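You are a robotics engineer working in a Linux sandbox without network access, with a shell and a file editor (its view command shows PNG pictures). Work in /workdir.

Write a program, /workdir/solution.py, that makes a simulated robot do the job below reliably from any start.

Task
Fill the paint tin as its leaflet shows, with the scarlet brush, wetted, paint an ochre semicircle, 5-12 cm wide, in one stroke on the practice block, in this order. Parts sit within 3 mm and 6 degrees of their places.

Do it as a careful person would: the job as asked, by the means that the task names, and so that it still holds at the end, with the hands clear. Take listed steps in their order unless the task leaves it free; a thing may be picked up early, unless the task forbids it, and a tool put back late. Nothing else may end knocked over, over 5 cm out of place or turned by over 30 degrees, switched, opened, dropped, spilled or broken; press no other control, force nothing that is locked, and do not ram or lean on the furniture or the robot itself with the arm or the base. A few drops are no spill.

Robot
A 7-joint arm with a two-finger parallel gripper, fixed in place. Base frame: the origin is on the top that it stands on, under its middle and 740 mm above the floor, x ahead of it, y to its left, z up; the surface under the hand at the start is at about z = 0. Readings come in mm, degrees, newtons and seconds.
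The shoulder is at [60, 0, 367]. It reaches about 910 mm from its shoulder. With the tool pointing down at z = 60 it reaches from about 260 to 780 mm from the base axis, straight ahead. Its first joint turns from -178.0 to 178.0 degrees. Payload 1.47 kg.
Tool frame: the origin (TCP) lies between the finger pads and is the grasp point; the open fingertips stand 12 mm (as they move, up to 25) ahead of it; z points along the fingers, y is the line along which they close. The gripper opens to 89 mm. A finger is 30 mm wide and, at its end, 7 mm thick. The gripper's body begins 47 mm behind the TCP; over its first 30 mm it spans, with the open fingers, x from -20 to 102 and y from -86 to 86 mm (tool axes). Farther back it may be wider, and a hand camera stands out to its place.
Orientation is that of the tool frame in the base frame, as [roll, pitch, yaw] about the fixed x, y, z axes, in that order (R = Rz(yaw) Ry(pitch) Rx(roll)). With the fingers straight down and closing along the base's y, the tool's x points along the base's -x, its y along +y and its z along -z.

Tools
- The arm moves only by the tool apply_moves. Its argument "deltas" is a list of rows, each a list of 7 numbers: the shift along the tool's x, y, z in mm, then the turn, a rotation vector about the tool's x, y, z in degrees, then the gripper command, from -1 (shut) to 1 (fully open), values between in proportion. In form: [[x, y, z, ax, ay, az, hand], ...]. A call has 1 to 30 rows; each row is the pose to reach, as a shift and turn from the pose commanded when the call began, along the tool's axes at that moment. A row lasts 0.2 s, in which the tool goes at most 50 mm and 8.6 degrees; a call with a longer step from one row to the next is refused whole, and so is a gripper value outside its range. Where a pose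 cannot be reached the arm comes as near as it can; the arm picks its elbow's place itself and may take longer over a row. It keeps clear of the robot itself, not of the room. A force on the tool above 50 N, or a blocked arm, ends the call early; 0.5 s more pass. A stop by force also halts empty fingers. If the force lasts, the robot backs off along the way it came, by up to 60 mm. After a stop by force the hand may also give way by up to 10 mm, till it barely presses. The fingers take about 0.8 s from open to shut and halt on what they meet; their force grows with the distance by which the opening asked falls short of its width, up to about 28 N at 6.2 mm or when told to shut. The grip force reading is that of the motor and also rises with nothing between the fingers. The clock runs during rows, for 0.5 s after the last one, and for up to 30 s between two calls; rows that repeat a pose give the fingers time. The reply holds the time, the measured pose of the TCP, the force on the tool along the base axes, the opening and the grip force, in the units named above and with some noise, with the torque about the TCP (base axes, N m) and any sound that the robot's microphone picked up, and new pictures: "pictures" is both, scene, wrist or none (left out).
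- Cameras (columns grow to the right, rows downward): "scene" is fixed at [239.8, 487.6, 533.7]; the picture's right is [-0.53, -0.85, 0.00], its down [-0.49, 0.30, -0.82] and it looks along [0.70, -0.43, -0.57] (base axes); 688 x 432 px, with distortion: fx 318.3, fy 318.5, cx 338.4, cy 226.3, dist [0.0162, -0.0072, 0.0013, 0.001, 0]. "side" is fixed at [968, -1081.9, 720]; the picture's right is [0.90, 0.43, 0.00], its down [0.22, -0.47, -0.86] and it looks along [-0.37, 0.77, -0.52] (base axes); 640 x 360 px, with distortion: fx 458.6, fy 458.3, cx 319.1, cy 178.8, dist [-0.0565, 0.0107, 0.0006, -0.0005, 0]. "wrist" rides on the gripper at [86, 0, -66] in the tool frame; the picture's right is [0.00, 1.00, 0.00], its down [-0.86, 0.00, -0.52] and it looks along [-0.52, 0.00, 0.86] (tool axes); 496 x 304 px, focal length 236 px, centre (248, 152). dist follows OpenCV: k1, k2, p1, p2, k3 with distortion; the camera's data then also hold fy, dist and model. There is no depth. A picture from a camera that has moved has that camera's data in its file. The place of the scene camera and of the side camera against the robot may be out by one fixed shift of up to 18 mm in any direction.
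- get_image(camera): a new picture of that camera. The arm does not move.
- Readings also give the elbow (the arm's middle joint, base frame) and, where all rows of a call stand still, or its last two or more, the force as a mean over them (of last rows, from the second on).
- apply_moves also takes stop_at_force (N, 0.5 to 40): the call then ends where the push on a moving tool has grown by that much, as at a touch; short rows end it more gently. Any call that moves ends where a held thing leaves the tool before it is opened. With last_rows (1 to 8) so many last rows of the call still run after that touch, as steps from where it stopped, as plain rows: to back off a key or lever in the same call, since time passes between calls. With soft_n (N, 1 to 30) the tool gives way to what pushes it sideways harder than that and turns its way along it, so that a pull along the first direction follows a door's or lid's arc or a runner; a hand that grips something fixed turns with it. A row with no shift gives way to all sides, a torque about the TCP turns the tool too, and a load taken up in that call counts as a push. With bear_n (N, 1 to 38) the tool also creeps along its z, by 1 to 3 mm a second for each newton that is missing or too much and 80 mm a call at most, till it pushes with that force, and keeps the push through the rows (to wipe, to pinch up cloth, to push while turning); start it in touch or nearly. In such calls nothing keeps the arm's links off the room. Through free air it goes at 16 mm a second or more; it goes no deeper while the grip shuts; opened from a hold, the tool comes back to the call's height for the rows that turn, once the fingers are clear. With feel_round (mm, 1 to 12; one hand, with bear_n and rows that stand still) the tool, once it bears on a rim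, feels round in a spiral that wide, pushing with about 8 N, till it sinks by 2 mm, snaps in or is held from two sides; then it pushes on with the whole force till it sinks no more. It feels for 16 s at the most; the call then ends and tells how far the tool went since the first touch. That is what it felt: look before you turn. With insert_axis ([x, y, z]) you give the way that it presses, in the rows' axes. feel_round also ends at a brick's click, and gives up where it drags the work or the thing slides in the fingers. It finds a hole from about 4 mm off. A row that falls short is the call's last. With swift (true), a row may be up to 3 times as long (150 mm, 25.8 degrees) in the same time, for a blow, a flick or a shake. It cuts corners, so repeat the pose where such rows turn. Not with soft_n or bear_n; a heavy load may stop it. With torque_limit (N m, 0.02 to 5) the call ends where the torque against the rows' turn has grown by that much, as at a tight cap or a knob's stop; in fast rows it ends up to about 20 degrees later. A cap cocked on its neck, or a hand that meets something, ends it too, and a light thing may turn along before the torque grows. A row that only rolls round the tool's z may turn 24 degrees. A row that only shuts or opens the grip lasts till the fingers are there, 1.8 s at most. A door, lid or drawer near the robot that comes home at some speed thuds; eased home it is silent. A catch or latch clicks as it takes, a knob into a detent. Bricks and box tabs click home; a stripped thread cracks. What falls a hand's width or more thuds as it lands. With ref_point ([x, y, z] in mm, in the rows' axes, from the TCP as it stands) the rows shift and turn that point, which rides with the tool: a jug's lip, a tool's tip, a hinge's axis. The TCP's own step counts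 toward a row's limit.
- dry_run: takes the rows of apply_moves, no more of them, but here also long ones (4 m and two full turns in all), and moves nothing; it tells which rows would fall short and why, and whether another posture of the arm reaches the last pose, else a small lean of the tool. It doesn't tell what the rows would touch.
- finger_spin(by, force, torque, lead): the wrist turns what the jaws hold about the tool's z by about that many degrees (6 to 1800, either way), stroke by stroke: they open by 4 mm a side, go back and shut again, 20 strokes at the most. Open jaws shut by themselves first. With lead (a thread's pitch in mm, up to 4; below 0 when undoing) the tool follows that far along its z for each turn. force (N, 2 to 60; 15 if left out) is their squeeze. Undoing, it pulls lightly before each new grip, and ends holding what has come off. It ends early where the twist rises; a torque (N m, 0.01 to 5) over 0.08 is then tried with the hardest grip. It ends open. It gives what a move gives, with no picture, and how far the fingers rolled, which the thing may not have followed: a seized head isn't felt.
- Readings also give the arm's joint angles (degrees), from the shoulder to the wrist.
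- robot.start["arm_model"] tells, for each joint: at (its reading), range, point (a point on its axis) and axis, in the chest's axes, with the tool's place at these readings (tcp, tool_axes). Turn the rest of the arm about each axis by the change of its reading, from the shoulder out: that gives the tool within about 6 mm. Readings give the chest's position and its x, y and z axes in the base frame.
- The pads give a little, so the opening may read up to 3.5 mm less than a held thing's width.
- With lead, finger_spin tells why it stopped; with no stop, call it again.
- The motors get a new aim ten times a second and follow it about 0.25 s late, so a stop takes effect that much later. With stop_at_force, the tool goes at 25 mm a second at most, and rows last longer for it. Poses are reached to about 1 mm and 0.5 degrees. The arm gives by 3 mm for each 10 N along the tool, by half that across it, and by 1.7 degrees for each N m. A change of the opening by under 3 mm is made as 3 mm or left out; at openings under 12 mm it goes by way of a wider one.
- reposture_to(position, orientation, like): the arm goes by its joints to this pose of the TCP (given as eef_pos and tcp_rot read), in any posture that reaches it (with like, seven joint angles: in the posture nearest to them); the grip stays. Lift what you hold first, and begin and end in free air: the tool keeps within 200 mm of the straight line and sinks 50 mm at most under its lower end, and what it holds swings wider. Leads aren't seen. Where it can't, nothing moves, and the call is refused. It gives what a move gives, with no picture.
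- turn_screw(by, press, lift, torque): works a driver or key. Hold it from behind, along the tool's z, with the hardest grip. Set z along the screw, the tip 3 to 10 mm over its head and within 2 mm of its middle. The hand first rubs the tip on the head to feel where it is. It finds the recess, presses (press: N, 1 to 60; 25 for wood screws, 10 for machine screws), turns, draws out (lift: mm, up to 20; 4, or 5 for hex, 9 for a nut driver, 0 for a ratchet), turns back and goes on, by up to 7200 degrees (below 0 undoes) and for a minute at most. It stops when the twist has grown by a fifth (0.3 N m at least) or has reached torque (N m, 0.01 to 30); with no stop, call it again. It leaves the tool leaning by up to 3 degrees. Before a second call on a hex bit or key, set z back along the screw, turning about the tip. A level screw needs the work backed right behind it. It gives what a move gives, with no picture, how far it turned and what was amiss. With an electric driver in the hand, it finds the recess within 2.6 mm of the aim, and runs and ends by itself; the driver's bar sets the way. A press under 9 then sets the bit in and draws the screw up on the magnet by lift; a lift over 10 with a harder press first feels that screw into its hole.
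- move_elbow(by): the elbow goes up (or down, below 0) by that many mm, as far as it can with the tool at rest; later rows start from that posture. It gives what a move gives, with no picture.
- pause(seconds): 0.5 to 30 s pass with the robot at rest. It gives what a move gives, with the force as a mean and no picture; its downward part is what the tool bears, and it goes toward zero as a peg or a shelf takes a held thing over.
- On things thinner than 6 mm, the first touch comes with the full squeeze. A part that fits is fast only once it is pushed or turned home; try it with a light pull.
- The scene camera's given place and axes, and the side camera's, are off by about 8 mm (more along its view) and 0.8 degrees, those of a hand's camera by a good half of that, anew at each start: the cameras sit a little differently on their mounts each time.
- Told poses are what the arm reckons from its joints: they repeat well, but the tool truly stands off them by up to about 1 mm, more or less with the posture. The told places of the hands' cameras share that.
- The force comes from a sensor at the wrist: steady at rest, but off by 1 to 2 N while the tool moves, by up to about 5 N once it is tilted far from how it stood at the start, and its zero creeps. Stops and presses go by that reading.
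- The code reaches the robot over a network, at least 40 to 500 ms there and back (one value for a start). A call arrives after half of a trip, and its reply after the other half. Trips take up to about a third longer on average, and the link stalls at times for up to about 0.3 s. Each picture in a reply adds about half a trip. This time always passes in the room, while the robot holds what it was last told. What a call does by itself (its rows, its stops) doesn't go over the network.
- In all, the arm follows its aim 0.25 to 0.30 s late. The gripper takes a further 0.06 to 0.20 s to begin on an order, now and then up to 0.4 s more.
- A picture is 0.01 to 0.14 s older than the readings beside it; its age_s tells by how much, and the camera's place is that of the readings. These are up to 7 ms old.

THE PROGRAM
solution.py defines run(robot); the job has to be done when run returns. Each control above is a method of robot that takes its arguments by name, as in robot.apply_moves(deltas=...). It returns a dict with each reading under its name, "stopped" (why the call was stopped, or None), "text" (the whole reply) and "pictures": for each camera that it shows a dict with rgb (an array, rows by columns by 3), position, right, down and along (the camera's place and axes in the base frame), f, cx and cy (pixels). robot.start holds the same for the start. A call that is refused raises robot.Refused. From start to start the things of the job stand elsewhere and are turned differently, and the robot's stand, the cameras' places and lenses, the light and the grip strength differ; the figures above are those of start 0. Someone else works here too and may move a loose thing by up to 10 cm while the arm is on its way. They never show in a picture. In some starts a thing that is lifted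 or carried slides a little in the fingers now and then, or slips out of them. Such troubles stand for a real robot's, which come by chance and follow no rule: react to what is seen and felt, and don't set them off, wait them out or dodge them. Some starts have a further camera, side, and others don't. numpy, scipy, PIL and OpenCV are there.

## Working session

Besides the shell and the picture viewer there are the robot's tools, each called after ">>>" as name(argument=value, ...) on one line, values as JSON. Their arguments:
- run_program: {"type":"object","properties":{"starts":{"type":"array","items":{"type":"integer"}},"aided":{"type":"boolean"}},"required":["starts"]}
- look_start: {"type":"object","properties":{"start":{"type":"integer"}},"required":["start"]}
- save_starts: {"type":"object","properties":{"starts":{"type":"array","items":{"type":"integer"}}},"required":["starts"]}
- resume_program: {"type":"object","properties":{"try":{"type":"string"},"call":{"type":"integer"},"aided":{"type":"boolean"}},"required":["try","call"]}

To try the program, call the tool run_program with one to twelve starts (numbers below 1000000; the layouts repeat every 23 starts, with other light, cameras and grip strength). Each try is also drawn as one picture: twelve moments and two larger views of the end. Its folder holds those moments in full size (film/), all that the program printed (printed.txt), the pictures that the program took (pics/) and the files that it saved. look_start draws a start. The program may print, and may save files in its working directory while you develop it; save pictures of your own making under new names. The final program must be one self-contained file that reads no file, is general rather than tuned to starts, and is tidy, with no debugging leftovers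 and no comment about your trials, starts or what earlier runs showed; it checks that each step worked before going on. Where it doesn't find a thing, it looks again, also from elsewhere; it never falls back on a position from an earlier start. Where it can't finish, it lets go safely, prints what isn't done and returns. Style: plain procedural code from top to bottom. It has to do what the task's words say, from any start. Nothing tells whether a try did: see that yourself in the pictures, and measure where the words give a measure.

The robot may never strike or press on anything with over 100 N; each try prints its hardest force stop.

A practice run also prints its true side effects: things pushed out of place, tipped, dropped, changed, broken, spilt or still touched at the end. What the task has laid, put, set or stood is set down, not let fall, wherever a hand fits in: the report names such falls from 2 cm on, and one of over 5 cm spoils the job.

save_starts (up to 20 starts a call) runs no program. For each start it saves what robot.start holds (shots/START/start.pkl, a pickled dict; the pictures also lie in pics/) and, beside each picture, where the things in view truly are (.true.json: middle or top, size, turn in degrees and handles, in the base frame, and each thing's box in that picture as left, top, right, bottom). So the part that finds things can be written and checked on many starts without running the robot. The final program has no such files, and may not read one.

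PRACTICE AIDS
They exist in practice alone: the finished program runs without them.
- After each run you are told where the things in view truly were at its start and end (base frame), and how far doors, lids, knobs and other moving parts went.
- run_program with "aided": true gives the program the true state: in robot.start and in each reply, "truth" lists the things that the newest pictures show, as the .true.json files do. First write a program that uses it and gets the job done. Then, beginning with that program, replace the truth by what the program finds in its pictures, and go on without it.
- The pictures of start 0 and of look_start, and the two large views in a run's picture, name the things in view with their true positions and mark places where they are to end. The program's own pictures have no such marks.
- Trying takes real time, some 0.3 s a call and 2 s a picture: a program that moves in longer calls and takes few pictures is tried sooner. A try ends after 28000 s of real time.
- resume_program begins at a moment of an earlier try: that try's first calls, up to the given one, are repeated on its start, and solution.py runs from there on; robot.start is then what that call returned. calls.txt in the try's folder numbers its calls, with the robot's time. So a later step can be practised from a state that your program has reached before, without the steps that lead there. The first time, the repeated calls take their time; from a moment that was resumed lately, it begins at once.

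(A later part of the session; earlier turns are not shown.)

View /workdir/v/a.png

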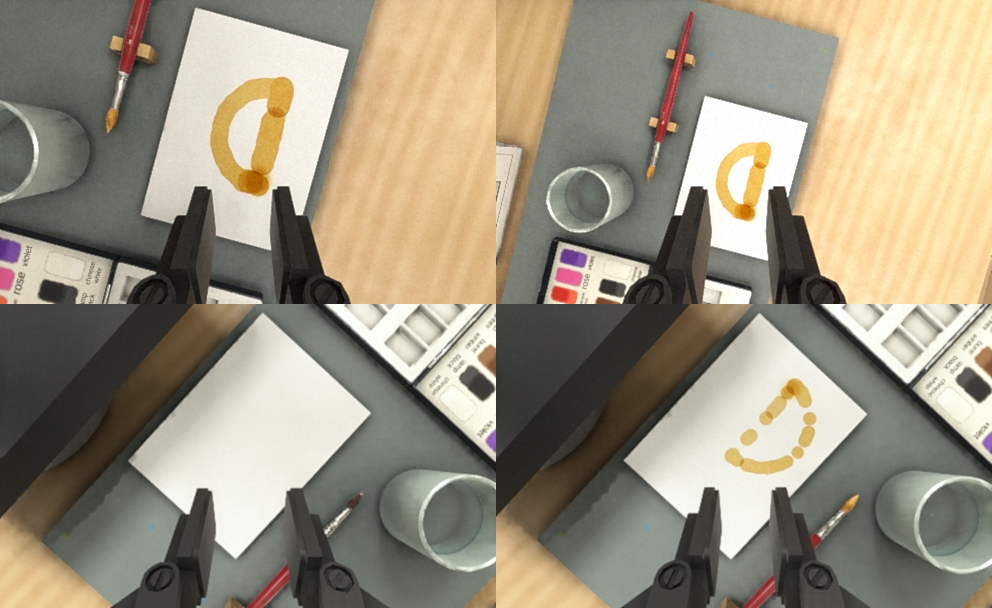

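```bash
cd /workdir && wc -l dev/p/*.py && cat dev/p/h_paint.py
```

```text
  115 dev/p/a_head.py
  271 dev/p/b_arm.py
  366 dev/p/c_cam.py
  220 dev/p/d_survey.py
  129 dev/p/e_pan.py
  148 dev/p/f_find.py
  407 dev/p/g_fill.py
  226 dev/p/h_paint.py
   61 dev/p/y_main.py
   40 dev/p/z_collect.py
 1983 total
# ---------------------------------------------------------------- painting
#
# A hold on the brush is (side, tilt, ahead): side 0 has the camera towards the handle's end and 180
# towards the tip, tilt is the tool's tilt at which the brush lies level, and the brush crosses the
# fingers that far ahead of the TCP. The brush pivots between the pads under a push of a few newtons.
# So its tip is kept on a surface by rolling the hand steadily about the grip, by the "feed".

def brush_tool(hold, tip, yaw, slope, feed=0.0):
    """The tool's pose with the brush's tip at a point and its handle rising at a slope towards yaw."""
    side, tilt, ahead = hold
    R = hand_down(yaw + side, tilt + (slope + feed) * (-1 if side else 1))
    return tip + about_z(yaw) @ about_y(-slope) @ [BRUSH_REACH, 0, 0] - ahead * R[:, 2], R


def pivoted(hold, feed):
    side, tilt, ahead = hold
    return side, tilt + feed * (-1 if side else 1), ahead


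def brush_balls(hold):
    along = np.arange(0, 201, 12.5)
    return np.c_[to_local(brush_tool(hold, np.zeros(3), 0, 0), np.outer(along, [1, 0, 0])), np.minimum(along / 3, 5)]


def keep_brush(hold):
    S["hold"], S["load"] = hold, brush_balls(hold)


def lying_brush_tool(hold, pose, level):
    return brush_tool(hold, to_base(pose, [-100, 0, level]), heading(pose[1][:, 0]), 0)


def steepening_path(yaw):
    """Each path is a list of (tip, feed). This one presses the handle's end on a free place."""
    tip = S["free place"] + 2.5 * UP - about_z(yaw) @ about_y(25) @ [200, 0, 0]
    return [(tip, -feed) for feed in np.linspace(0, STEEPENING + 1.5, 13)]


def dipping_path(yaw):
    return [(S["cup"][0] - about_z(yaw) @ [11, 0, 0] + UP * 30, 0)]


def rubbing_path(yaw):
    return [(to_base(well_pose(OCHRE), [0, 5 * np.sin(k * np.pi / 4), PAN[2]]), 2 + k / 5) for k in range(25)]


def figure(count):
    """The semicircle on the block: count steps over the arc, then back along its straight side."""
    centre, R = S["block"]
    R = R @ about_z(180 * (R[:, 0] @ S["tin"][1][:, 0] < 0))
    outward = ((centre - S["shoulder"]) * [1, 1, 0]) @ R
    shift = np.clip(unit(outward) * np.clip(380 - np.linalg.norm(outward), 0, 36), -21, 21)
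    arc = [[-np.cos(angle), np.sin(angle) - 0.5, 0] for angle in np.linspace(0, np.pi, count + 1)]
    side = [[x, -0.5, 0] for x in np.linspace(1, -1, count // 2 + 1)]
    return to_base((centre + UP * PAPER_TOP, R), shift + FIGURE_RADIUS * np.array(arc + side))


def stroke_path(yaw):
    points = figure(16)
    points = np.r_[points[:1], points, points[-1:]]
    return list(zip(points, np.r_[0, np.linspace(3, 21, len(points) - 1)]))


# For each stage: its path, the slopes that suit it, and the height from which the brush comes down.
STAGES = {"steepen": (steepening_path, (-25,), HOVER), "dip": (dipping_path, (50, 45), CUP_TOP + 20),
          "rub": (rubbing_path, (40, 35), HOVER), "stroke": (stroke_path, (40, 33), HOVER)}


def plan_stage(name, hold):
    """The direction and slope of the brush in which the arm best does a stage, or None."""
    path_for, slopes, top = STAGES[name]
    load, plans = brush_balls(hold), []
    for slope, yaw in itertools.product(slopes, range(0, 360, 20)):
        path = path_for(yaw)
        poses = [brush_tool(hold, tip, yaw, slope, feed) for tip, feed in path[::3] + path[-1:]]
        raised = load[to_base(poses[0], load[:, :3])[:, 2] > top + 20]
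        room = min(hand_room(*pose, 10, ("clutter",), raised) for pose in poses)
        reach = plan_reach(*poses[0], 10, (), load, top) if room > 3 else None
        end = reach and follow_poses(reach["hover"], poses, 10, ("clutter",), room=1)
        if within_limits(end, 8) and within_limits(reach["hover"], 8):
            cost = awkwardness(reach["hover"]) + awkwardness(end) + 3 * (slopes[0] - slope) + 2 * max(0, 20 - room)
            plans.append({**reach, "yaw": yaw, "slope": slope, "path": path, "cost": cost})
    return min(plans, key=lambda plan: plan["cost"] + 0.5 * effort(plan["hover"]), default=None)


def plan_brush_grip(level):
    """How to take the brush so that all stages can be done, if need be after steepening it in the fingers."""
    floor, plans = max(levels_near(S["brush"][0], 20)), []
    for side, tilt in ((180, 22), (180, 32), (180, 10), (0, -15), (0, 0), (0, 12), (0, 20), (0, 25), (0, 31)):
        spare = level - floor - 1.5 - 15 * abs(np.sin(np.radians(tilt)))
        hold = side, tilt, tip_ahead(10) - min(5, spare / np.cos(np.radians(tilt)))
        reach = plan_reach(*lying_brush_tool(hold, S["brush"], level), 30, ("brush",), brush_balls(hold))
        if spare > 1 and reach is not None:
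            steepen = side == 0 and tilt > 0
            stages = [plan_stage(name, pivoted(hold, feed - STEEPENING * steepen))
                      for name, feed in (("dip", 0), ("rub", 0), ("stroke", 6))]
            if all(stages):
                cost = 2 * awkwardness(reach["hover"]) + sum(stage["cost"] for stage in stages) + 25 * steepen
                plans.append({**reach, "hold": hold, "steepen": steepen, "cost": cost})
    if not plans:
        raise Trouble("no way to hold the brush")
    return min(plans, key=lambda plan: plan["cost"])


def brush_level():
    """The height of the brush's middle: on its rests, or on whatever it lies on."""
    x, y, _ = to_local(S["brush home"], S["brush"][0])
    if abs(x) < 30 and abs(y) < 5 and S["brush"][1][:, 0] @ S["brush home"][1][:, 0] > 0.99:
        return BRUSH_LEVEL
    return max(levels_near(S["brush"][0], 5)) + 5


def take_brush():
    find_again("brush", 200)
    level = brush_level()
    plan = plan_brush_grip(level)
    score, pose = refine_thing("brush", [hover_over(plan)], S["brush"], level)
    if score < 0.35 or abs(to_local(S["brush"], pose[0])[1]) > 4:
        raise Trouble("the brush is no longer as it was")
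    drop_box("brush")
    take(plan, 9.7)
    S["held"] = "brush"
    keep_brush(plan["hold"])
    return plan


def go_to_stage(name):
    plan = plan_stage(name, S["hold"])
    carry_to(plan)
    return plan, [brush_tool(S["hold"], tip, plan["yaw"], plan["slope"], feed) for tip, feed in plan["path"]]


def steepen_brush():
    """Pivot the brush in the fingers, so that its tip points more nearly the way that they do."""
    for S["free place"] in free_places(60)[:12]:
        if plan_stage("steepen", S["hold"]) is not None:
            break
    plan, poses = go_to_stage("steepen")
    if move_to(*poses[0], 8, stop_at_force=8) or run_rows(poses, stop_at_force=15):
        raise Trouble("the brush did not pivot")
    keep_brush(pivoted(S["hold"], -STEEPENING))
    withdraw()


def wet_brush():
    plan, (pose,) = go_to_stage("dip")
    move_to(pose[0] + plan["lift"], pose[1])
    if move_to(*pose, 5, stop_at_force=4):
        raise Trouble("the brush met something in the cup")
    command("pause", seconds=1.5)
    check_hold()
    withdraw(10)


def take_up_paint():
    """Feel for the ochre paint with the tip, and rub on it."""
    plan, _ = go_to_stage("rub")
    paint, yaw, slope = plan["path"][0][0], plan["yaw"], plan["slope"]
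    high = touch_down(*brush_tool(S["hold"], paint, yaw, slope), 2, 9)
    if abs(high) > 8:
        raise Trouble("the tip did not meet the paint where it should")
    keep_brush(pivoted(S["hold"], -np.degrees(high / BRUSH_REACH / np.cos(np.radians(slope)))))
    run_rows([brush_tool(S["hold"], tip, yaw, slope, feed) for tip, feed in plan["path"]], stop_at_force=15)
    keep_brush(pivoted(S["hold"], plan["path"][-1][1] - 1))
    move_by(UP * (HOVER - paint[2] + 3), 8)
    S["way out"] = None


def make_stroke():
    plan, poses = go_to_stage("stroke")
    move_to(poses[0][0] + 7 * UP, poses[0][1], 10)
    lifted = poses[-1][0] + 6 * UP, poses[-1][1]
    stopped = run_rows(poses + [lifted], stop_at_force=20)
    keep_brush(pivoted(S["hold"], plan["path"][-1][1] - 1))
    move_by(UP * (HOVER - PAPER_TOP))
    S["way out"] = None
    if stopped:
        raise Trouble("the stroke was cut short")


def return_brush():
    """Lay the brush on its rests. Where the hand cannot tilt enough, the rests press it level."""
    side, level_at, ahead = S["hold"]
    for tilt in level_at + np.array(sorted(range(-45, 46, 3), key=abs)):
        reach = plan_reach(*lying_brush_tool((side, tilt, ahead), S["brush home"], BRUSH_LEVEL), 26, (), S["load"])
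        if reach is not None and hand_room(*reach["tool"], 10, ("clutter",)) > 1:
            carry_to(reach)
            touch_down(*reach["tool"], 4 if tilt == level_at else 11, 1.5)
            let_go(26)
            return set_thing("brush", S["brush home"])
    raise Trouble("the brush's rests cannot be reached")


def painted_share():
    """How much of the semicircle's line shows in colour on the block."""
    view = find_again("block", 200)
    paper = np.median(warmth(seen_at(view, level_grid(S["block"], -BLOCK + 5, BLOCK - 5, PAPER_TOP, 4))[0]))
    near = figure(60)[:, None] + grid_points(np.arange(-4, 5, 2), np.arange(-4, 5, 2), (0,))
    return float(np.mean(warmth(seen_at(view, near)[0]).max(axis=1) > paper + 0.07))


def paint():
    """One try at the semicircle: True once it shows on the block."""
    find_tin_again()
    find_again("cup", 190)
    if painted_share() > 0.96:
        return True
    if take_brush()["steepen"]:
        steepen_brush()
    wet_brush()
    take_up_paint()
    make_stroke()
    return_brush()
    return painted_share() > 0.96


def put_brush_away():
    """See that the brush lies on its rests, and put it there if it does not."""
    find_again("brush", 200)
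    if brush_level() == BRUSH_LEVEL:
        return True
    take_brush()
    return_brush()
    return False
```

```bash
cd /workdir && cat dev/p/a_head.py dev/p/b_arm.py dev/p/y_main.py dev/z_debug.py dev/z_paint.py dev/build.sh
```

```text
"""Fill the paint tin as its leaflet shows, then paint an ochre semicircle on the practice block.

Lengths are in mm and angles in degrees. A pose is a pair (position, rotation matrix) in the base
frame. The tin's own frame has x along the rows of wells and y towards the open lid.
"""
import itertools

import cv2
import numpy as np
from scipy.ndimage import distance_transform_edt, gaussian_filter1d
from scipy.optimize import least_squares, linear_sum_assignment
from scipy.spatial.transform import Rotation

# The leaflet's order: the row by the hinge from left to right, then the front row, then the tube.
NAMES = ["lemon yellow", "yellow ochre", "orange", "cadmium red", "rose", "violet",
         "cobalt blue", "turquoise", "sap green", "burnt umber", "lamp black", "chinese white"]
COLOURS = np.array([[235, 215, 30], [190, 140, 45], [238, 110, 20], [210, 35, 30], [225, 90, 160],
                    [95, 45, 150], [35, 70, 185], [25, 150, 155], [60, 135, 35], [100, 58, 35],
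                    [35, 35, 38], [235, 235, 228]], float)
HUES = np.array([60, 38, 20, 0, -45, -105, -129, -175, 108])
OCHRE, UMBER, BLACK, WHITE = 1, 9, 10, 11
EDGE_CONTRAST = 1.2
MAT_GREY = (105, 113, 110)

# Sizes of the things. Heights count from the table top.
MAT_TOP, TRAY_TOP, WELL_FLOOR, CHART_TOP, PAPER_TOP, CUP_TOP = 12.0, 21.0, 16.0, 14.0, 20.0, 62.0
TRAY = np.array([79.15, 60.05])
WELLS = np.array([[-59.5 + 23.8 * i, y] for y in (36.0, -10.0) for i in range(6)])
SWATCHES = np.array([[-59.7 + 23.9 * i, y, CHART_TOP] for y in (160.2, 105.0) for i in range(6)])
GROOVE = np.array([0.0, -46.5])
PAN, PAINT, LETTERING, STRIPE = np.array([9.5, 15.0, 5.5]), (8.2, 13.7), 2.0, -2.2
BLOCK = np.array([85.0, 62.5])
CUP_RADIUS, TUBE_LEVEL, BRUSH_LEVEL = 33.0, 24.0, 27.0
TUBE_RADIUS, BAND, GROOVE_LEVEL = 4.5, 45.0, 20.5
RESTS = {"tube": ((-35.5, 35.5), (4.5, 10, 12.5)), "brush": ((-31, 49), (6, 15, 14))}

# How far from its tip the brush is held, by what angle it is steepened, and the radius of the tip's path.
BRUSH_REACH, STEEPENING, FIGURE_RADIUS = 109.0, 23.0, 40.0
BENCH_LOW, BENCH_HIGH, LEAFLET_LEAN = (-450, -310), (450, 290), 25.0

# The hand: its camera, and how far the fingertips stand ahead of the TCP at each opening.
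CAMERA_AT = np.array([86.0, 0.0, -66.0])
CAMERA_AXES = Rotation.from_matrix([[0, -0.8557, -0.5175], [1, 0, 0], [0, -0.5175, 0.8557]]).as_matrix()
TIP_GAPS, TIP_AHEAD = [0, 9, 19, 30, 40, 50, 70, 89], [24.5, 25.2, 25.3, 25.0, 24.1, 22.9, 19.0, 12.0]
UP = np.array([0.0, 0.0, 1.0])

# Things are carried with their lowest point at HOVER, over everything but the cup.
CLUTTER_TOP, HOVER = 35.0, 46.0

S = {}


class Trouble(Exception):
    """A step did not work out; the caller may look again and retry."""


# ---------------------------------------------------------------- geometry

def turn(axis, degrees):
    return cv2.Rodrigues(np.asarray(axis, float) * np.radians(degrees))[0]


def about_x(degrees):
    return turn([1, 0, 0], degrees)


def about_y(degrees):
    return turn([0, 1, 0], degrees)


def about_z(degrees):
    return turn([0, 0, 1], degrees)


def rotation_vector(R):
    return Rotation.from_matrix(R).as_rotvec(degrees=True)


def unit(v):
    return np.asarray(v, float) / np.linalg.norm(v)


def wrap(degrees, period=360):
    return (degrees + period / 2) % period - period / 2


def heading(v):
    return float(np.degrees(np.arctan2(v[1], v[0])))


def hand_down(yaw, tilt=0.0):
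    """Fingers down with the camera on the side that yaw points to; a positive tilt lifts the camera."""
    return about_z(yaw) @ np.diag([1.0, -1.0, -1.0]) @ about_y(tilt)


def flat_pose(x, y, yaw, z=0.0):
    return np.array([x, y, z], float), about_z(yaw)


def to_base(pose, points):
    return np.asarray(points, float) @ pose[1].T + pose[0]


def to_local(pose, points):
    return (np.asarray(points, float) - pose[0]) @ pose[1]


def grid_points(*axes):
    return np.array(list(itertools.product(*axes)), float)


def tip_ahead(gap):
    return float(np.interp(gap, TIP_GAPS, TIP_AHEAD))


# ---------------------------------------------------------------- arm model

def learn_arm(start):
    model, chest = start["arm_model"], np.array(start["chest position"])
    S["arm"] = {"at": np.array(model["at"]), "range": np.array(model["range"]),
                "point": np.array(model["point"]) + chest,
                "axis": np.array([unit(a) for a in model["axis"]]),
                "tcp": np.array(model["tcp"]) + chest,
                "tool": Rotation.from_matrix(np.array(model["tool_axes"]).T).as_matrix()}
    S["shoulder"] = S["arm"]["point"][1]


def forward(q):
    """The tool's position and rotation, and each joint's point and axis."""
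    arm, R, t = S["arm"], np.eye(3), np.zeros(3)
    points, axes = np.empty((7, 3)), np.empty((7, 3))
    for i in range(7):
        points[i], axes[i] = R @ arm["point"][i] + t, R @ arm["axis"][i]
        R = R @ turn(arm["axis"][i], q[i] - arm["at"][i])
        t = points[i] - R @ arm["point"][i]
    return R @ arm["tcp"] + t, R @ arm["tool"], points, axes


def solve_near(p, R, seed, tidy=False):
    """Joint angles for a pose, from a seed; tidy also brings the elbow over the arm's plane."""
    q, weight = np.array(seed, float), np.array([0, 0, 1, 0, 0.25, 0, 0])
    for step in range(45):
        here, axes_now, points, axes = forward(q)
        error = np.r_[p - here, 200 * cv2.Rodrigues(R @ axes_now.T)[0].ravel()]
        miss = np.linalg.norm(error)
        if miss < 0.2 and (not tidy or step > 10):
            return q
        if step > 20 and miss > 15:
            return None
        J = np.r_[np.cross(axes, here - points).T, 200 * axes.T]
        change = np.degrees(J.T @ np.linalg.solve(J @ J.T + 16 * np.eye(6), error))
        if tidy and step < 14:
            null = np.linalg.svd(J)[2][-1]
            change -= null * np.clip(0.7 * (null @ (weight * q)) / (null @ (weight * null) + 0.02), -10, 10)
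        q += change * min(1.0, 25 / max(np.abs(change).max(), 1e-9))
    return None


def within_limits(q, margin=4.0):
    low, high = S["arm"]["range"].T
    return q is not None and np.all(q > low + margin) and np.all(q < high - margin) and q[3] > 28


def postures(p, R):
    """The elbow-up postures that reach a pose, the plainest first."""
    wrist = p - 247 * R[:, 2] - S["shoulder"]
    if np.linalg.norm(wrist) > 715:
        return []
    found = []
    seeds = [(0, 30)] if R[2, 2] < -0.9 else [(0, 0), (90, 60), (-90, 60)]
    for fifth, sixth in seeds:
        q = np.array([heading(wrist), 25, 0, 120, fifth, sixth, 0.0])
        M = forward(q)[1].T @ R
        q[6] = np.degrees(np.arctan2(M[1, 0] - M[0, 1], M[0, 0] + M[1, 1]))
        q = solve_near(p, R, q, tidy=True)
        if q is not None:
            q[::2] = wrap(q[::2])
            if within_limits(q) and abs(q[2]) < 60 and all(np.abs(q - k).max() > 15 for k in found):
                found.append(q)
    return sorted(found, key=awkwardness)


def awkwardness(q):
    return (0.3 * abs(q[2]) + 0.15 * abs(q[4]) + max(0, 55 - q[3]) + 2 * max(0, q[3] - 170)
            + max(0, abs(q[6]) - 150) + max(0, abs(q[4]) - 150) + max(0, -q[5] - 75))


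# ---------------------------------------------------------------- obstacles

def add_box(name, pose, half, margin=1.0):
    S["boxes"][name] = (np.array(pose[0], float), np.array(pose[1], float), np.array(half, float), margin)
    S["packed"] = {}


def drop_box(name):
    S["boxes"].pop(name, None)
    S["packed"] = {}


def box_between(name, frame, low, high, margin=1.0):
    low, high = np.array(low, float), np.array(high, float)
    add_box(name, (to_base(frame, (low + high) / 2), frame[1]), (high - low) / 2, margin)


def room_around(balls, ignore=()):
    """The least free distance between balls (x, y, z, radius) and the known obstacles."""
    key = tuple(ignore)
    if key not in S["packed"]:
        kept = [box for name, box in S["boxes"].items() if name not in ignore]
        S["packed"][key] = [np.array(column) for column in zip(*kept)]
    centre, axes, half, margin = S["packed"][key]
    over = np.abs((balls[None, :, :3] - centre[:, None]) @ axes) - half[:, None]
    distance = np.linalg.norm(np.maximum(over, 0), axis=2) + np.minimum(over.max(axis=2), 0)
    return float((distance - balls[:, 3] - margin[:, None]).min())


def hand_balls(gap):
    """Balls in the tool frame that cover the hand at an opening."""
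    key = round(gap)
    if key not in S["hands"]:
        tip, half = tip_ahead(key), key / 2
        side = [[x, half + y, tip - z, 0] for x in (-15, -7.5, 0, 7.5, 15)
                for y, z in ((0, 0), (7, 0), (0, 7), (7, 7), (0, 16), (13, 16), (13, 30), (0, 30))]
        side += [[x, half + 8, tip - 48, 12] for x in (-8, 8)]
        side += [[0, half * 0.85 + 26, tip - 60, 13], [0, half * 0.72 + 43, tip - 78, 14]]
        side += [[x, y, -49, 3] for x in (-23, 23) for y in (0, 25, 49)]
        side += [[0, 26, -74, 29], [0, 22, -106, 35], [0, 16, -136, 40]]
        middle = [[91, 0, -83, 24], [60, 0, -108, 14], [-42, 0, -102, 30],
                  [0, 0, -172, 52], [0, 0, -215, 46], [0, 0, -255, 48]]
        S["hands"][key] = np.r_[side, np.array(side) * [1, -1, 1, 1], middle]
    return S["hands"][key]


def hand_room(p, R, gap, ignore=(), load=None):
    balls = hand_balls(gap) if load is None else np.r_[hand_balls(gap), load]
    return room_around(np.c_[balls[:, :3] @ R.T + p, balls[:, 3]], ignore)


def arm_room(points):
    along = np.linspace(0, 1, 5)[:, None]
    return room_around(np.c_[points[5] + along * (points[3] - points[5]), [68, 78, 72, 72, 80]], ("column",))


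def posture_room(q, gap, ignore=(), load=None):
    p, R, points, _ = forward(q)
    return min(hand_room(p, R, gap, ignore, load), arm_room(points))


def posture_for(p, R, gap, ignore=(), load=None, room=0.0):
    """A posture for the pose in which hand and arm are free, or None."""
    if hand_room(p, R, gap, ignore, load) >= room:
        for q in postures(p, R):
            if arm_room(forward(q)[2]) >= 0:
                return q
    return None


def follow_poses(q, poses, gap, ignore=(), load=None, room=0.0):
    """The posture after passing through the poses from q, or None if one is blocked or out of reach."""
    for p, R in poses:
        q = solve_near(p, R, q)
        if not within_limits(q, 2) or posture_room(q, gap, ignore, load) < room:
            return None
    return q


def stand_obstacles():
    base = flat_pose(0, 0, 0)
    box_between("table", base, [-2000, -2000, -100], [2000, 2000, 0])
    box_between("stand", base, [-141, -132, 67], [141, 219, 101], 4)
    box_between("foot", base, [-100, -100, 0], [100, 110, 70], 4)
    box_between("column", base, [-15, -75, 100], [135, 75, 470], 8)
    box_between("post", base, [-135, 140, 100], [-65, 210, 900], 8)


# ---------------------------------------------------------------- moving

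def command(name, **arguments):
    try:
        reply = getattr(S["robot"], name)(**arguments)
    except S["robot"].Refused as refusal:
        raise Trouble(f"{name} was refused: {refusal}")
    S["now"] = reply
    return reply


def tool_pose():
    now = S["now"]
    return np.array(now["eef_pos"], float), Rotation.from_euler("xyz", now["tcp_rot"], degrees=True).as_matrix()


def joints():
    return np.array(S["now"]["joint angles"], float)


def opening():
    return float(S["now"]["finger_gap"])


def run_rows(poses, **options):
    """One call through the poses; tells whether something stopped it."""
    here, axes = tool_pose()
    rows = [[float(v) for v in (*(axes.T @ (p - here)), *rotation_vector(axes.T @ R), S["grip"])]
            for p, R in poses]
    return bool(command("apply_moves", deltas=rows, **options)["stopped"])


def move_to(p, R=None, step=30.0, **options):
    """Move straight to a pose; tells whether something stopped the move."""
    while True:
        here, axes = tool_pose()
        spin = rotation_vector(axes.T @ (axes if R is None else R))
        count = int(max(1, np.ceil(np.linalg.norm(p - here) / step), np.ceil(np.linalg.norm(spin) / 7)))
        parts = [i / count for i in range(1, min(count, 29) + 1)]
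        poses = [(here + (p - here) * t, axes @ turn(spin, t)) for t in parts + parts[-1:]]
        stopped = run_rows(poses, **options)
        if stopped or count <= 29:
            return stopped


def move_by(shift, step=30.0, **options):
    return move_to(tool_pose()[0] + shift, None, step, **options)


def set_opening(gap):
    S["grip"] = float(np.clip(gap / 44.5 - 1, -1, 1))
    run_rows([tool_pose()] * 2)


def way_is_free(route, gap, load):
    """Whether the straight joint moves through the postures keep off all obstacles."""
    first, last = (posture_room(q, gap, (), load) for q in (route[0], route[-1]))
    start, end = forward(route[0])[0], forward(route[-1])[0]
    for a, b in zip(route, route[1:]):
        count = int(np.ceil(np.abs((b - a) * [3, 3, 2, 2, 1, 1, 0.5]).max() / 4)) + 1
        for t in np.arange(1, count + 1) / count:
            q = a + t * (b - a)
            p = forward(q)[0]
            need = min(7, first - 1 + 0.1 * np.linalg.norm(p - start), last - 1 + 0.1 * np.linalg.norm(p - end))
            if posture_room(q, gap, (), load) < need:
                return False
    return True


def plan_way(begin, goal, gap, load):
    """Postures from begin to goal, over the lowest of several arches that is free."""
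    start, end = forward(begin)[0], forward(goal)[0]
    count = int(np.ceil(np.abs((goal - begin) * [1 / 30, 1 / 25, 1 / 45, 1 / 40, 1 / 60, 1 / 45, 1 / 400]).max()))
    for lift, pull in ((0, 0), (20, 0), (45, 0), (45, 70), (90, 0), (90, 90), (160, 60), (160, 170), (240, 220)):
        parts = [i / count for i in range(1, count)]
        route = [begin]
        for t in ([0] + parts + [1] if lift else parts):
            q = begin + t * (goal - begin)
            p, R = forward(q)[:2]
            outward = (p - S["shoulder"]) * [1, 1, 0]
            p = p - unit(outward) * np.clip(np.linalg.norm(outward) - 330, 0, pull)
            p[2] = start[2] + t * (end[2] - start[2]) + lift
            route.append(solve_near(p, R, q))
        route.append(goal)
        if all(within_limits(q, 1) for q in route[1:]) and way_is_free(route, gap, load):
            return route[1:]
    return None


def travel(goal):
    """Go through free air to a posture, with whatever is held."""
    begin, gap, load = joints(), opening(), S["load"]
    route = plan_way(begin, goal, gap, load)
    if route is None:
        middle = np.array([(begin[0] + goal[0]) / 2, 0, 0, 130, 0, 50, (begin[6] + goal[6]) / 2])
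        legs = plan_way(begin, middle, gap, load), plan_way(middle, goal, gap, load)
        if None in legs:
            raise Trouble("no free way")
        route = legs[0] + legs[1]
    for q in route:
        p, R = forward(q)[:2]
        reply = command("reposture_to", position=p.tolist(), like=q.tolist(),
                        orientation=Rotation.from_matrix(R).as_euler("xyz", degrees=True).tolist())
        if reply["stopped"]:
            raise Trouble(f"stopped on the way: {reply['stopped']}")


def effort(q):
    return awkwardness(q) + 0.12 * np.abs((q - joints()) * [1, 1, 1, 1, 1, 1, 0.6]).max()


# ---------------------------------------------------------------- the job

def begin(robot):
    S.clear()
    S.update({"robot": robot, "now": robot.start, "grip": 1.0, "load": None, "held": None, "way out": None,
              "boxes": {}, "packed": {}, "hands": {}, "mount": np.zeros(6), "edges": pan_edges(),
              "seated": set(), "pans": [], "numbers": itertools.count(), "chance": np.random.default_rng(0)})
    learn_arm(robot.start)
    stand_obstacles()


def get_bearings():
    """Find the tin, settle the camera's mounting on it, and go over the bench round it."""
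    set_tin(find_tin())
    room_obstacles()
    set_tin(calibrate(S["tin"]))
    room_obstacles()
    S["survey"] = views = survey(300)
    S["white"] = white_balance(views)
    find_mat(views)
    for name in THINGS:
        frame = S["tin"][0] * [1, 1, 0], S["tin"][1]
        pose = locate_thing(name, views, frame, 450) or locate_thing(name, survey(240), frame, 450)
        if pose is None:
            raise Trouble(f"the {name} was not found")
        set_thing(name, pose)
    for name in RESTS:
        note_rests(name)
    S["tube level"], S["brush home"] = TUBE_LEVEL, S["brush"]
    keep_above(CLUTTER_TOP)
    examine_spots(loose_spots(views), lambda: len(S["pans"]) == len(NAMES))
    return True


def stand_clear():
    withdraw()
    for height in (150, 80, 40):
        p, R = tool_pose()
        q = follow_poses(joints(), [(p + UP * height * t, R) for t in (0.3, 0.6, 1)], opening(), ("clutter",))
        if q is not None:
            move_by(UP * height)
            return


def run(robot):
    begin(robot)
    steps = [("finding the things", get_bearings, 2)]
    steps += [(f"the {name} pan", fill_well, 12, i) for i, name in enumerate(NAMES)]
    steps += [("the tube", stow_tube, 8), ("the semicircle", paint, 4), ("putting the brush back", put_brush_away, 4)]
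    for done, (_, *step) in enumerate(steps):
        if not keep_trying(*step):
            print("Not done: " + ", ".join(name for name, *_ in steps[done:]))
            break
    else:
        print("The tin is filled and the semicircle is painted.")
    try:
        if S["held"] is not None:
            recover()
        stand_clear()
    except Trouble as trouble:
        print(f"The hand could not be moved clear: {trouble}")


# ======== debugging hooks (development only)
import time, pickle, traceback
np.set_printoptions(suppress=True, precision=1, linewidth=170)
LOG = []; TR = {}; VIEWS = []; CNT = {'calls': 0}
def log(*a): LOG.append(f"[{CNT['calls']} t{S['now']['time']:.0f}] " + ' '.join(str(x) for x in a))
def tl(p): return to_local(S['tin'], p).round(1)
def nearest_truth(p):
    c = [(np.linalg.norm(np.array(t['centre'])[:2] - p[:2]), n) for n, t in TR.items()]
    if not c: return ''
    d, n = min(c); t = TR[n]
    return f"| {n[:14]} d{np.array(t['centre']) - p} tilt {t['tilt']} yaw {t['yaw']}"
def hook(name, after):
    f = globals()[name]
    def g(*a, **k):
        try: r = f(*a, **k)
        except Trouble as e:
            log(name, 'TROUBLE', e); raise
        if after: after(r, *a, **k)
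        return r
    globals()[name] = g
def _cmd(r, name, **k):
    CNT['calls'] += 1
    for t in r.get('truth') or []: TR[t['name']] = t
    if r['stopped'] and not k.get('stop_at_force'): log('STOPPED', name, r['stopped'])
    if r.get('sound'): log('SOUND', r['sound'])
hook('command', _cmd)
def _look(v):
    VIEWS.append({**{k: x for k, x in v.items() if k != 'slopes'}, 'rgb': v['rgb'].astype('u1'), 'truth': dict(TR), 'call': CNT['calls'], 'tin': S.get('tin'), 'seated': set(S['seated'])}); v['n'] = len(VIEWS) - 1
hook('look', _look)
hook('examine', lambda r, p: log('examine', tl(p), f'v{len(VIEWS)-1}', None if r is None else (r['colour'], round(tilt_of(r['pose'])), round(heading(r['pose'][1][:, 0]))), '' if r is None else nearest_truth(r['pose'][0])))
hook('lettering_shades', lambda r, v, p: log('lettering', np.round(r, 3).tolist(), f"v{v['n']}"))
hook('check_pan', lambda r, pan, v: log('check_pan', pan['colour'], f"v{v['n']}", round(heading(pan['pose'][1][:, 0]), 1), nearest_truth(pan['pose'][0])))
hook('turning_plan', lambda r, pan: log('turning', pan['colour'], round(tilt_of(pan['pose'])), r and (np.round(r['grip'], 1).tolist(), r['laying tilt'], r['gap'], round(r['cost'], 1), r['hover'].round())))
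def _mv(r, p, R=None, step=30, **k):
    if k.get('stop_at_force'): log('  down err(tool)', tool_pose()[1].T @ (tool_pose()[0] - p), 'rot', rotation_vector(R.T @ tool_pose()[1]) if R is not None else '', 'stopped' if r else '')
hook('move_to', _mv)
hook('take', lambda r, reach, w: log('took', opening(), S['now']['grasp_force']))
def brush_truth():
    r = S['robot'].get_image(camera='wrist')
    return [(t['centre'], t['tilt'], t['yaw']) for t in r.get('truth') or [] if 'scarlet' in t['name']]
hook('plan_brush_grip', lambda r, l: log('brush grip', r['hold'], r['steepen'], round(r['cost']), r['hover'].round()))
hook('go_to_stage', lambda r, n: log('stage', n, r[0]['yaw'], r[0]['slope'], round(r[0]['cost']), r[0]['hover'].round(), S['hold']))
hook('run_rows', lambda r, poses, **k: k.get('stop_at_force', 0) >= 15 and log('rows', r, S['now']['wrist_force'], tool_pose()[0] - poses[-1][0]))
hook('painted_share', lambda r: log('painted', r, f'v{len(VIEWS)-1}'))
hook('find_again', lambda r, n, d: log('found', n, tl(S[n][0]), round(heading(S[n][1][:, 0]), 1), f"v{r['n']}", nearest_truth(S[n][0])))
hook('refine_thing', lambda r, n, vs, p, z=None, **k: z and log('refine', n, round(r[0], 2), to_local(p, r[1][0])))
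hook('touch_down', lambda r, *a: log('touch', round(r, 2), S['now']['wrist_force'], opening()))
hook('check_tin', lambda r, v: log('tin', r, S['tin'][0], round(heading(S['tin'][1][:, 0]), 2), f"v{v['n']}"))
hook('sits_in_well', lambda r, i, v: log('sits', i, r, flat_pan([v], well_pose(i)[0], 3.2, [well_pose(i)[0][2] - PAN[2]])[1][0] - well_pose(i)[0], nearest_truth(well_pose(i)[0])))
hook('measure_tube', lambda r, v, g, l: log('tube', f"v{v['n']}", r and (tl(r[0][0]), round(heading(r[0][1][:, 0]), 1), round(r[1], 1)), r and nearest_truth(r[0][0])))
hook('set_aside', lambda r, *a: log('aside', tl(r)))
hook('search_for_pans', lambda r, *a: log('searched'))
hook('travel', lambda r, q: np.abs(joints() - q).max() > 12 and log('posture off', q, joints()))
hook('get_bearings', lambda r: log('bearings', S['mount'], [tl(S[n][0])[:2] for n in THINGS]))
_print = print
def print(*a): log('PRINT', *a); _print(f"[{CNT['calls']}]", *a)
_run = run
def run(robot):
    t0 = time.time()
    try: _run(robot)
    except Exception: _print(traceback.format_exc()[-900:])
    open('log.txt', 'w').write('\n'.join(LOG) + '\n')
    pickle.dump({'views': VIEWS, 'S': {k: v for k, v in S.items() if k not in ('robot', 'now', 'survey', 'numbers', 'packed')}}, open('dbg.pkl', 'wb'))
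    _print('real', round(time.time() - t0), 'cpu', round(time.process_time()), 'calls', CNT['calls'], 'looks', len(VIEWS))

def _run(robot):
    begin(robot)
    global examine_spots
    real = examine_spots
    def only_ochre(spots, enough):
        c = np.array([t['centre'] for n, t in TR.items() if 'ochre' in n][0], float)
        pans = {n: t for n, t in TR.items() if 'pan' in n and 'ochre' not in n}
        for n, t in pans.items(): add_box(n, (np.array(t['centre'], float), about_z(t['yaw'])), PAN + [0, 0, 5 * (t['tilt'] > 0)])
        examine(c)
    examine_spots = only_ochre
    get_bearings(); examine_spots = real
    keep_trying(fill_well, 5, OCHRE)
    log('paint', keep_trying(paint, 1)); log('away', keep_trying(put_brush_away, 2)); stand_clear()
#!/bin/bash
cd /workdir; cat dev/p/[a-y]_*.py "$@" > solution.py; python3 -m py_compile solution.py; wc -l solution.py
```

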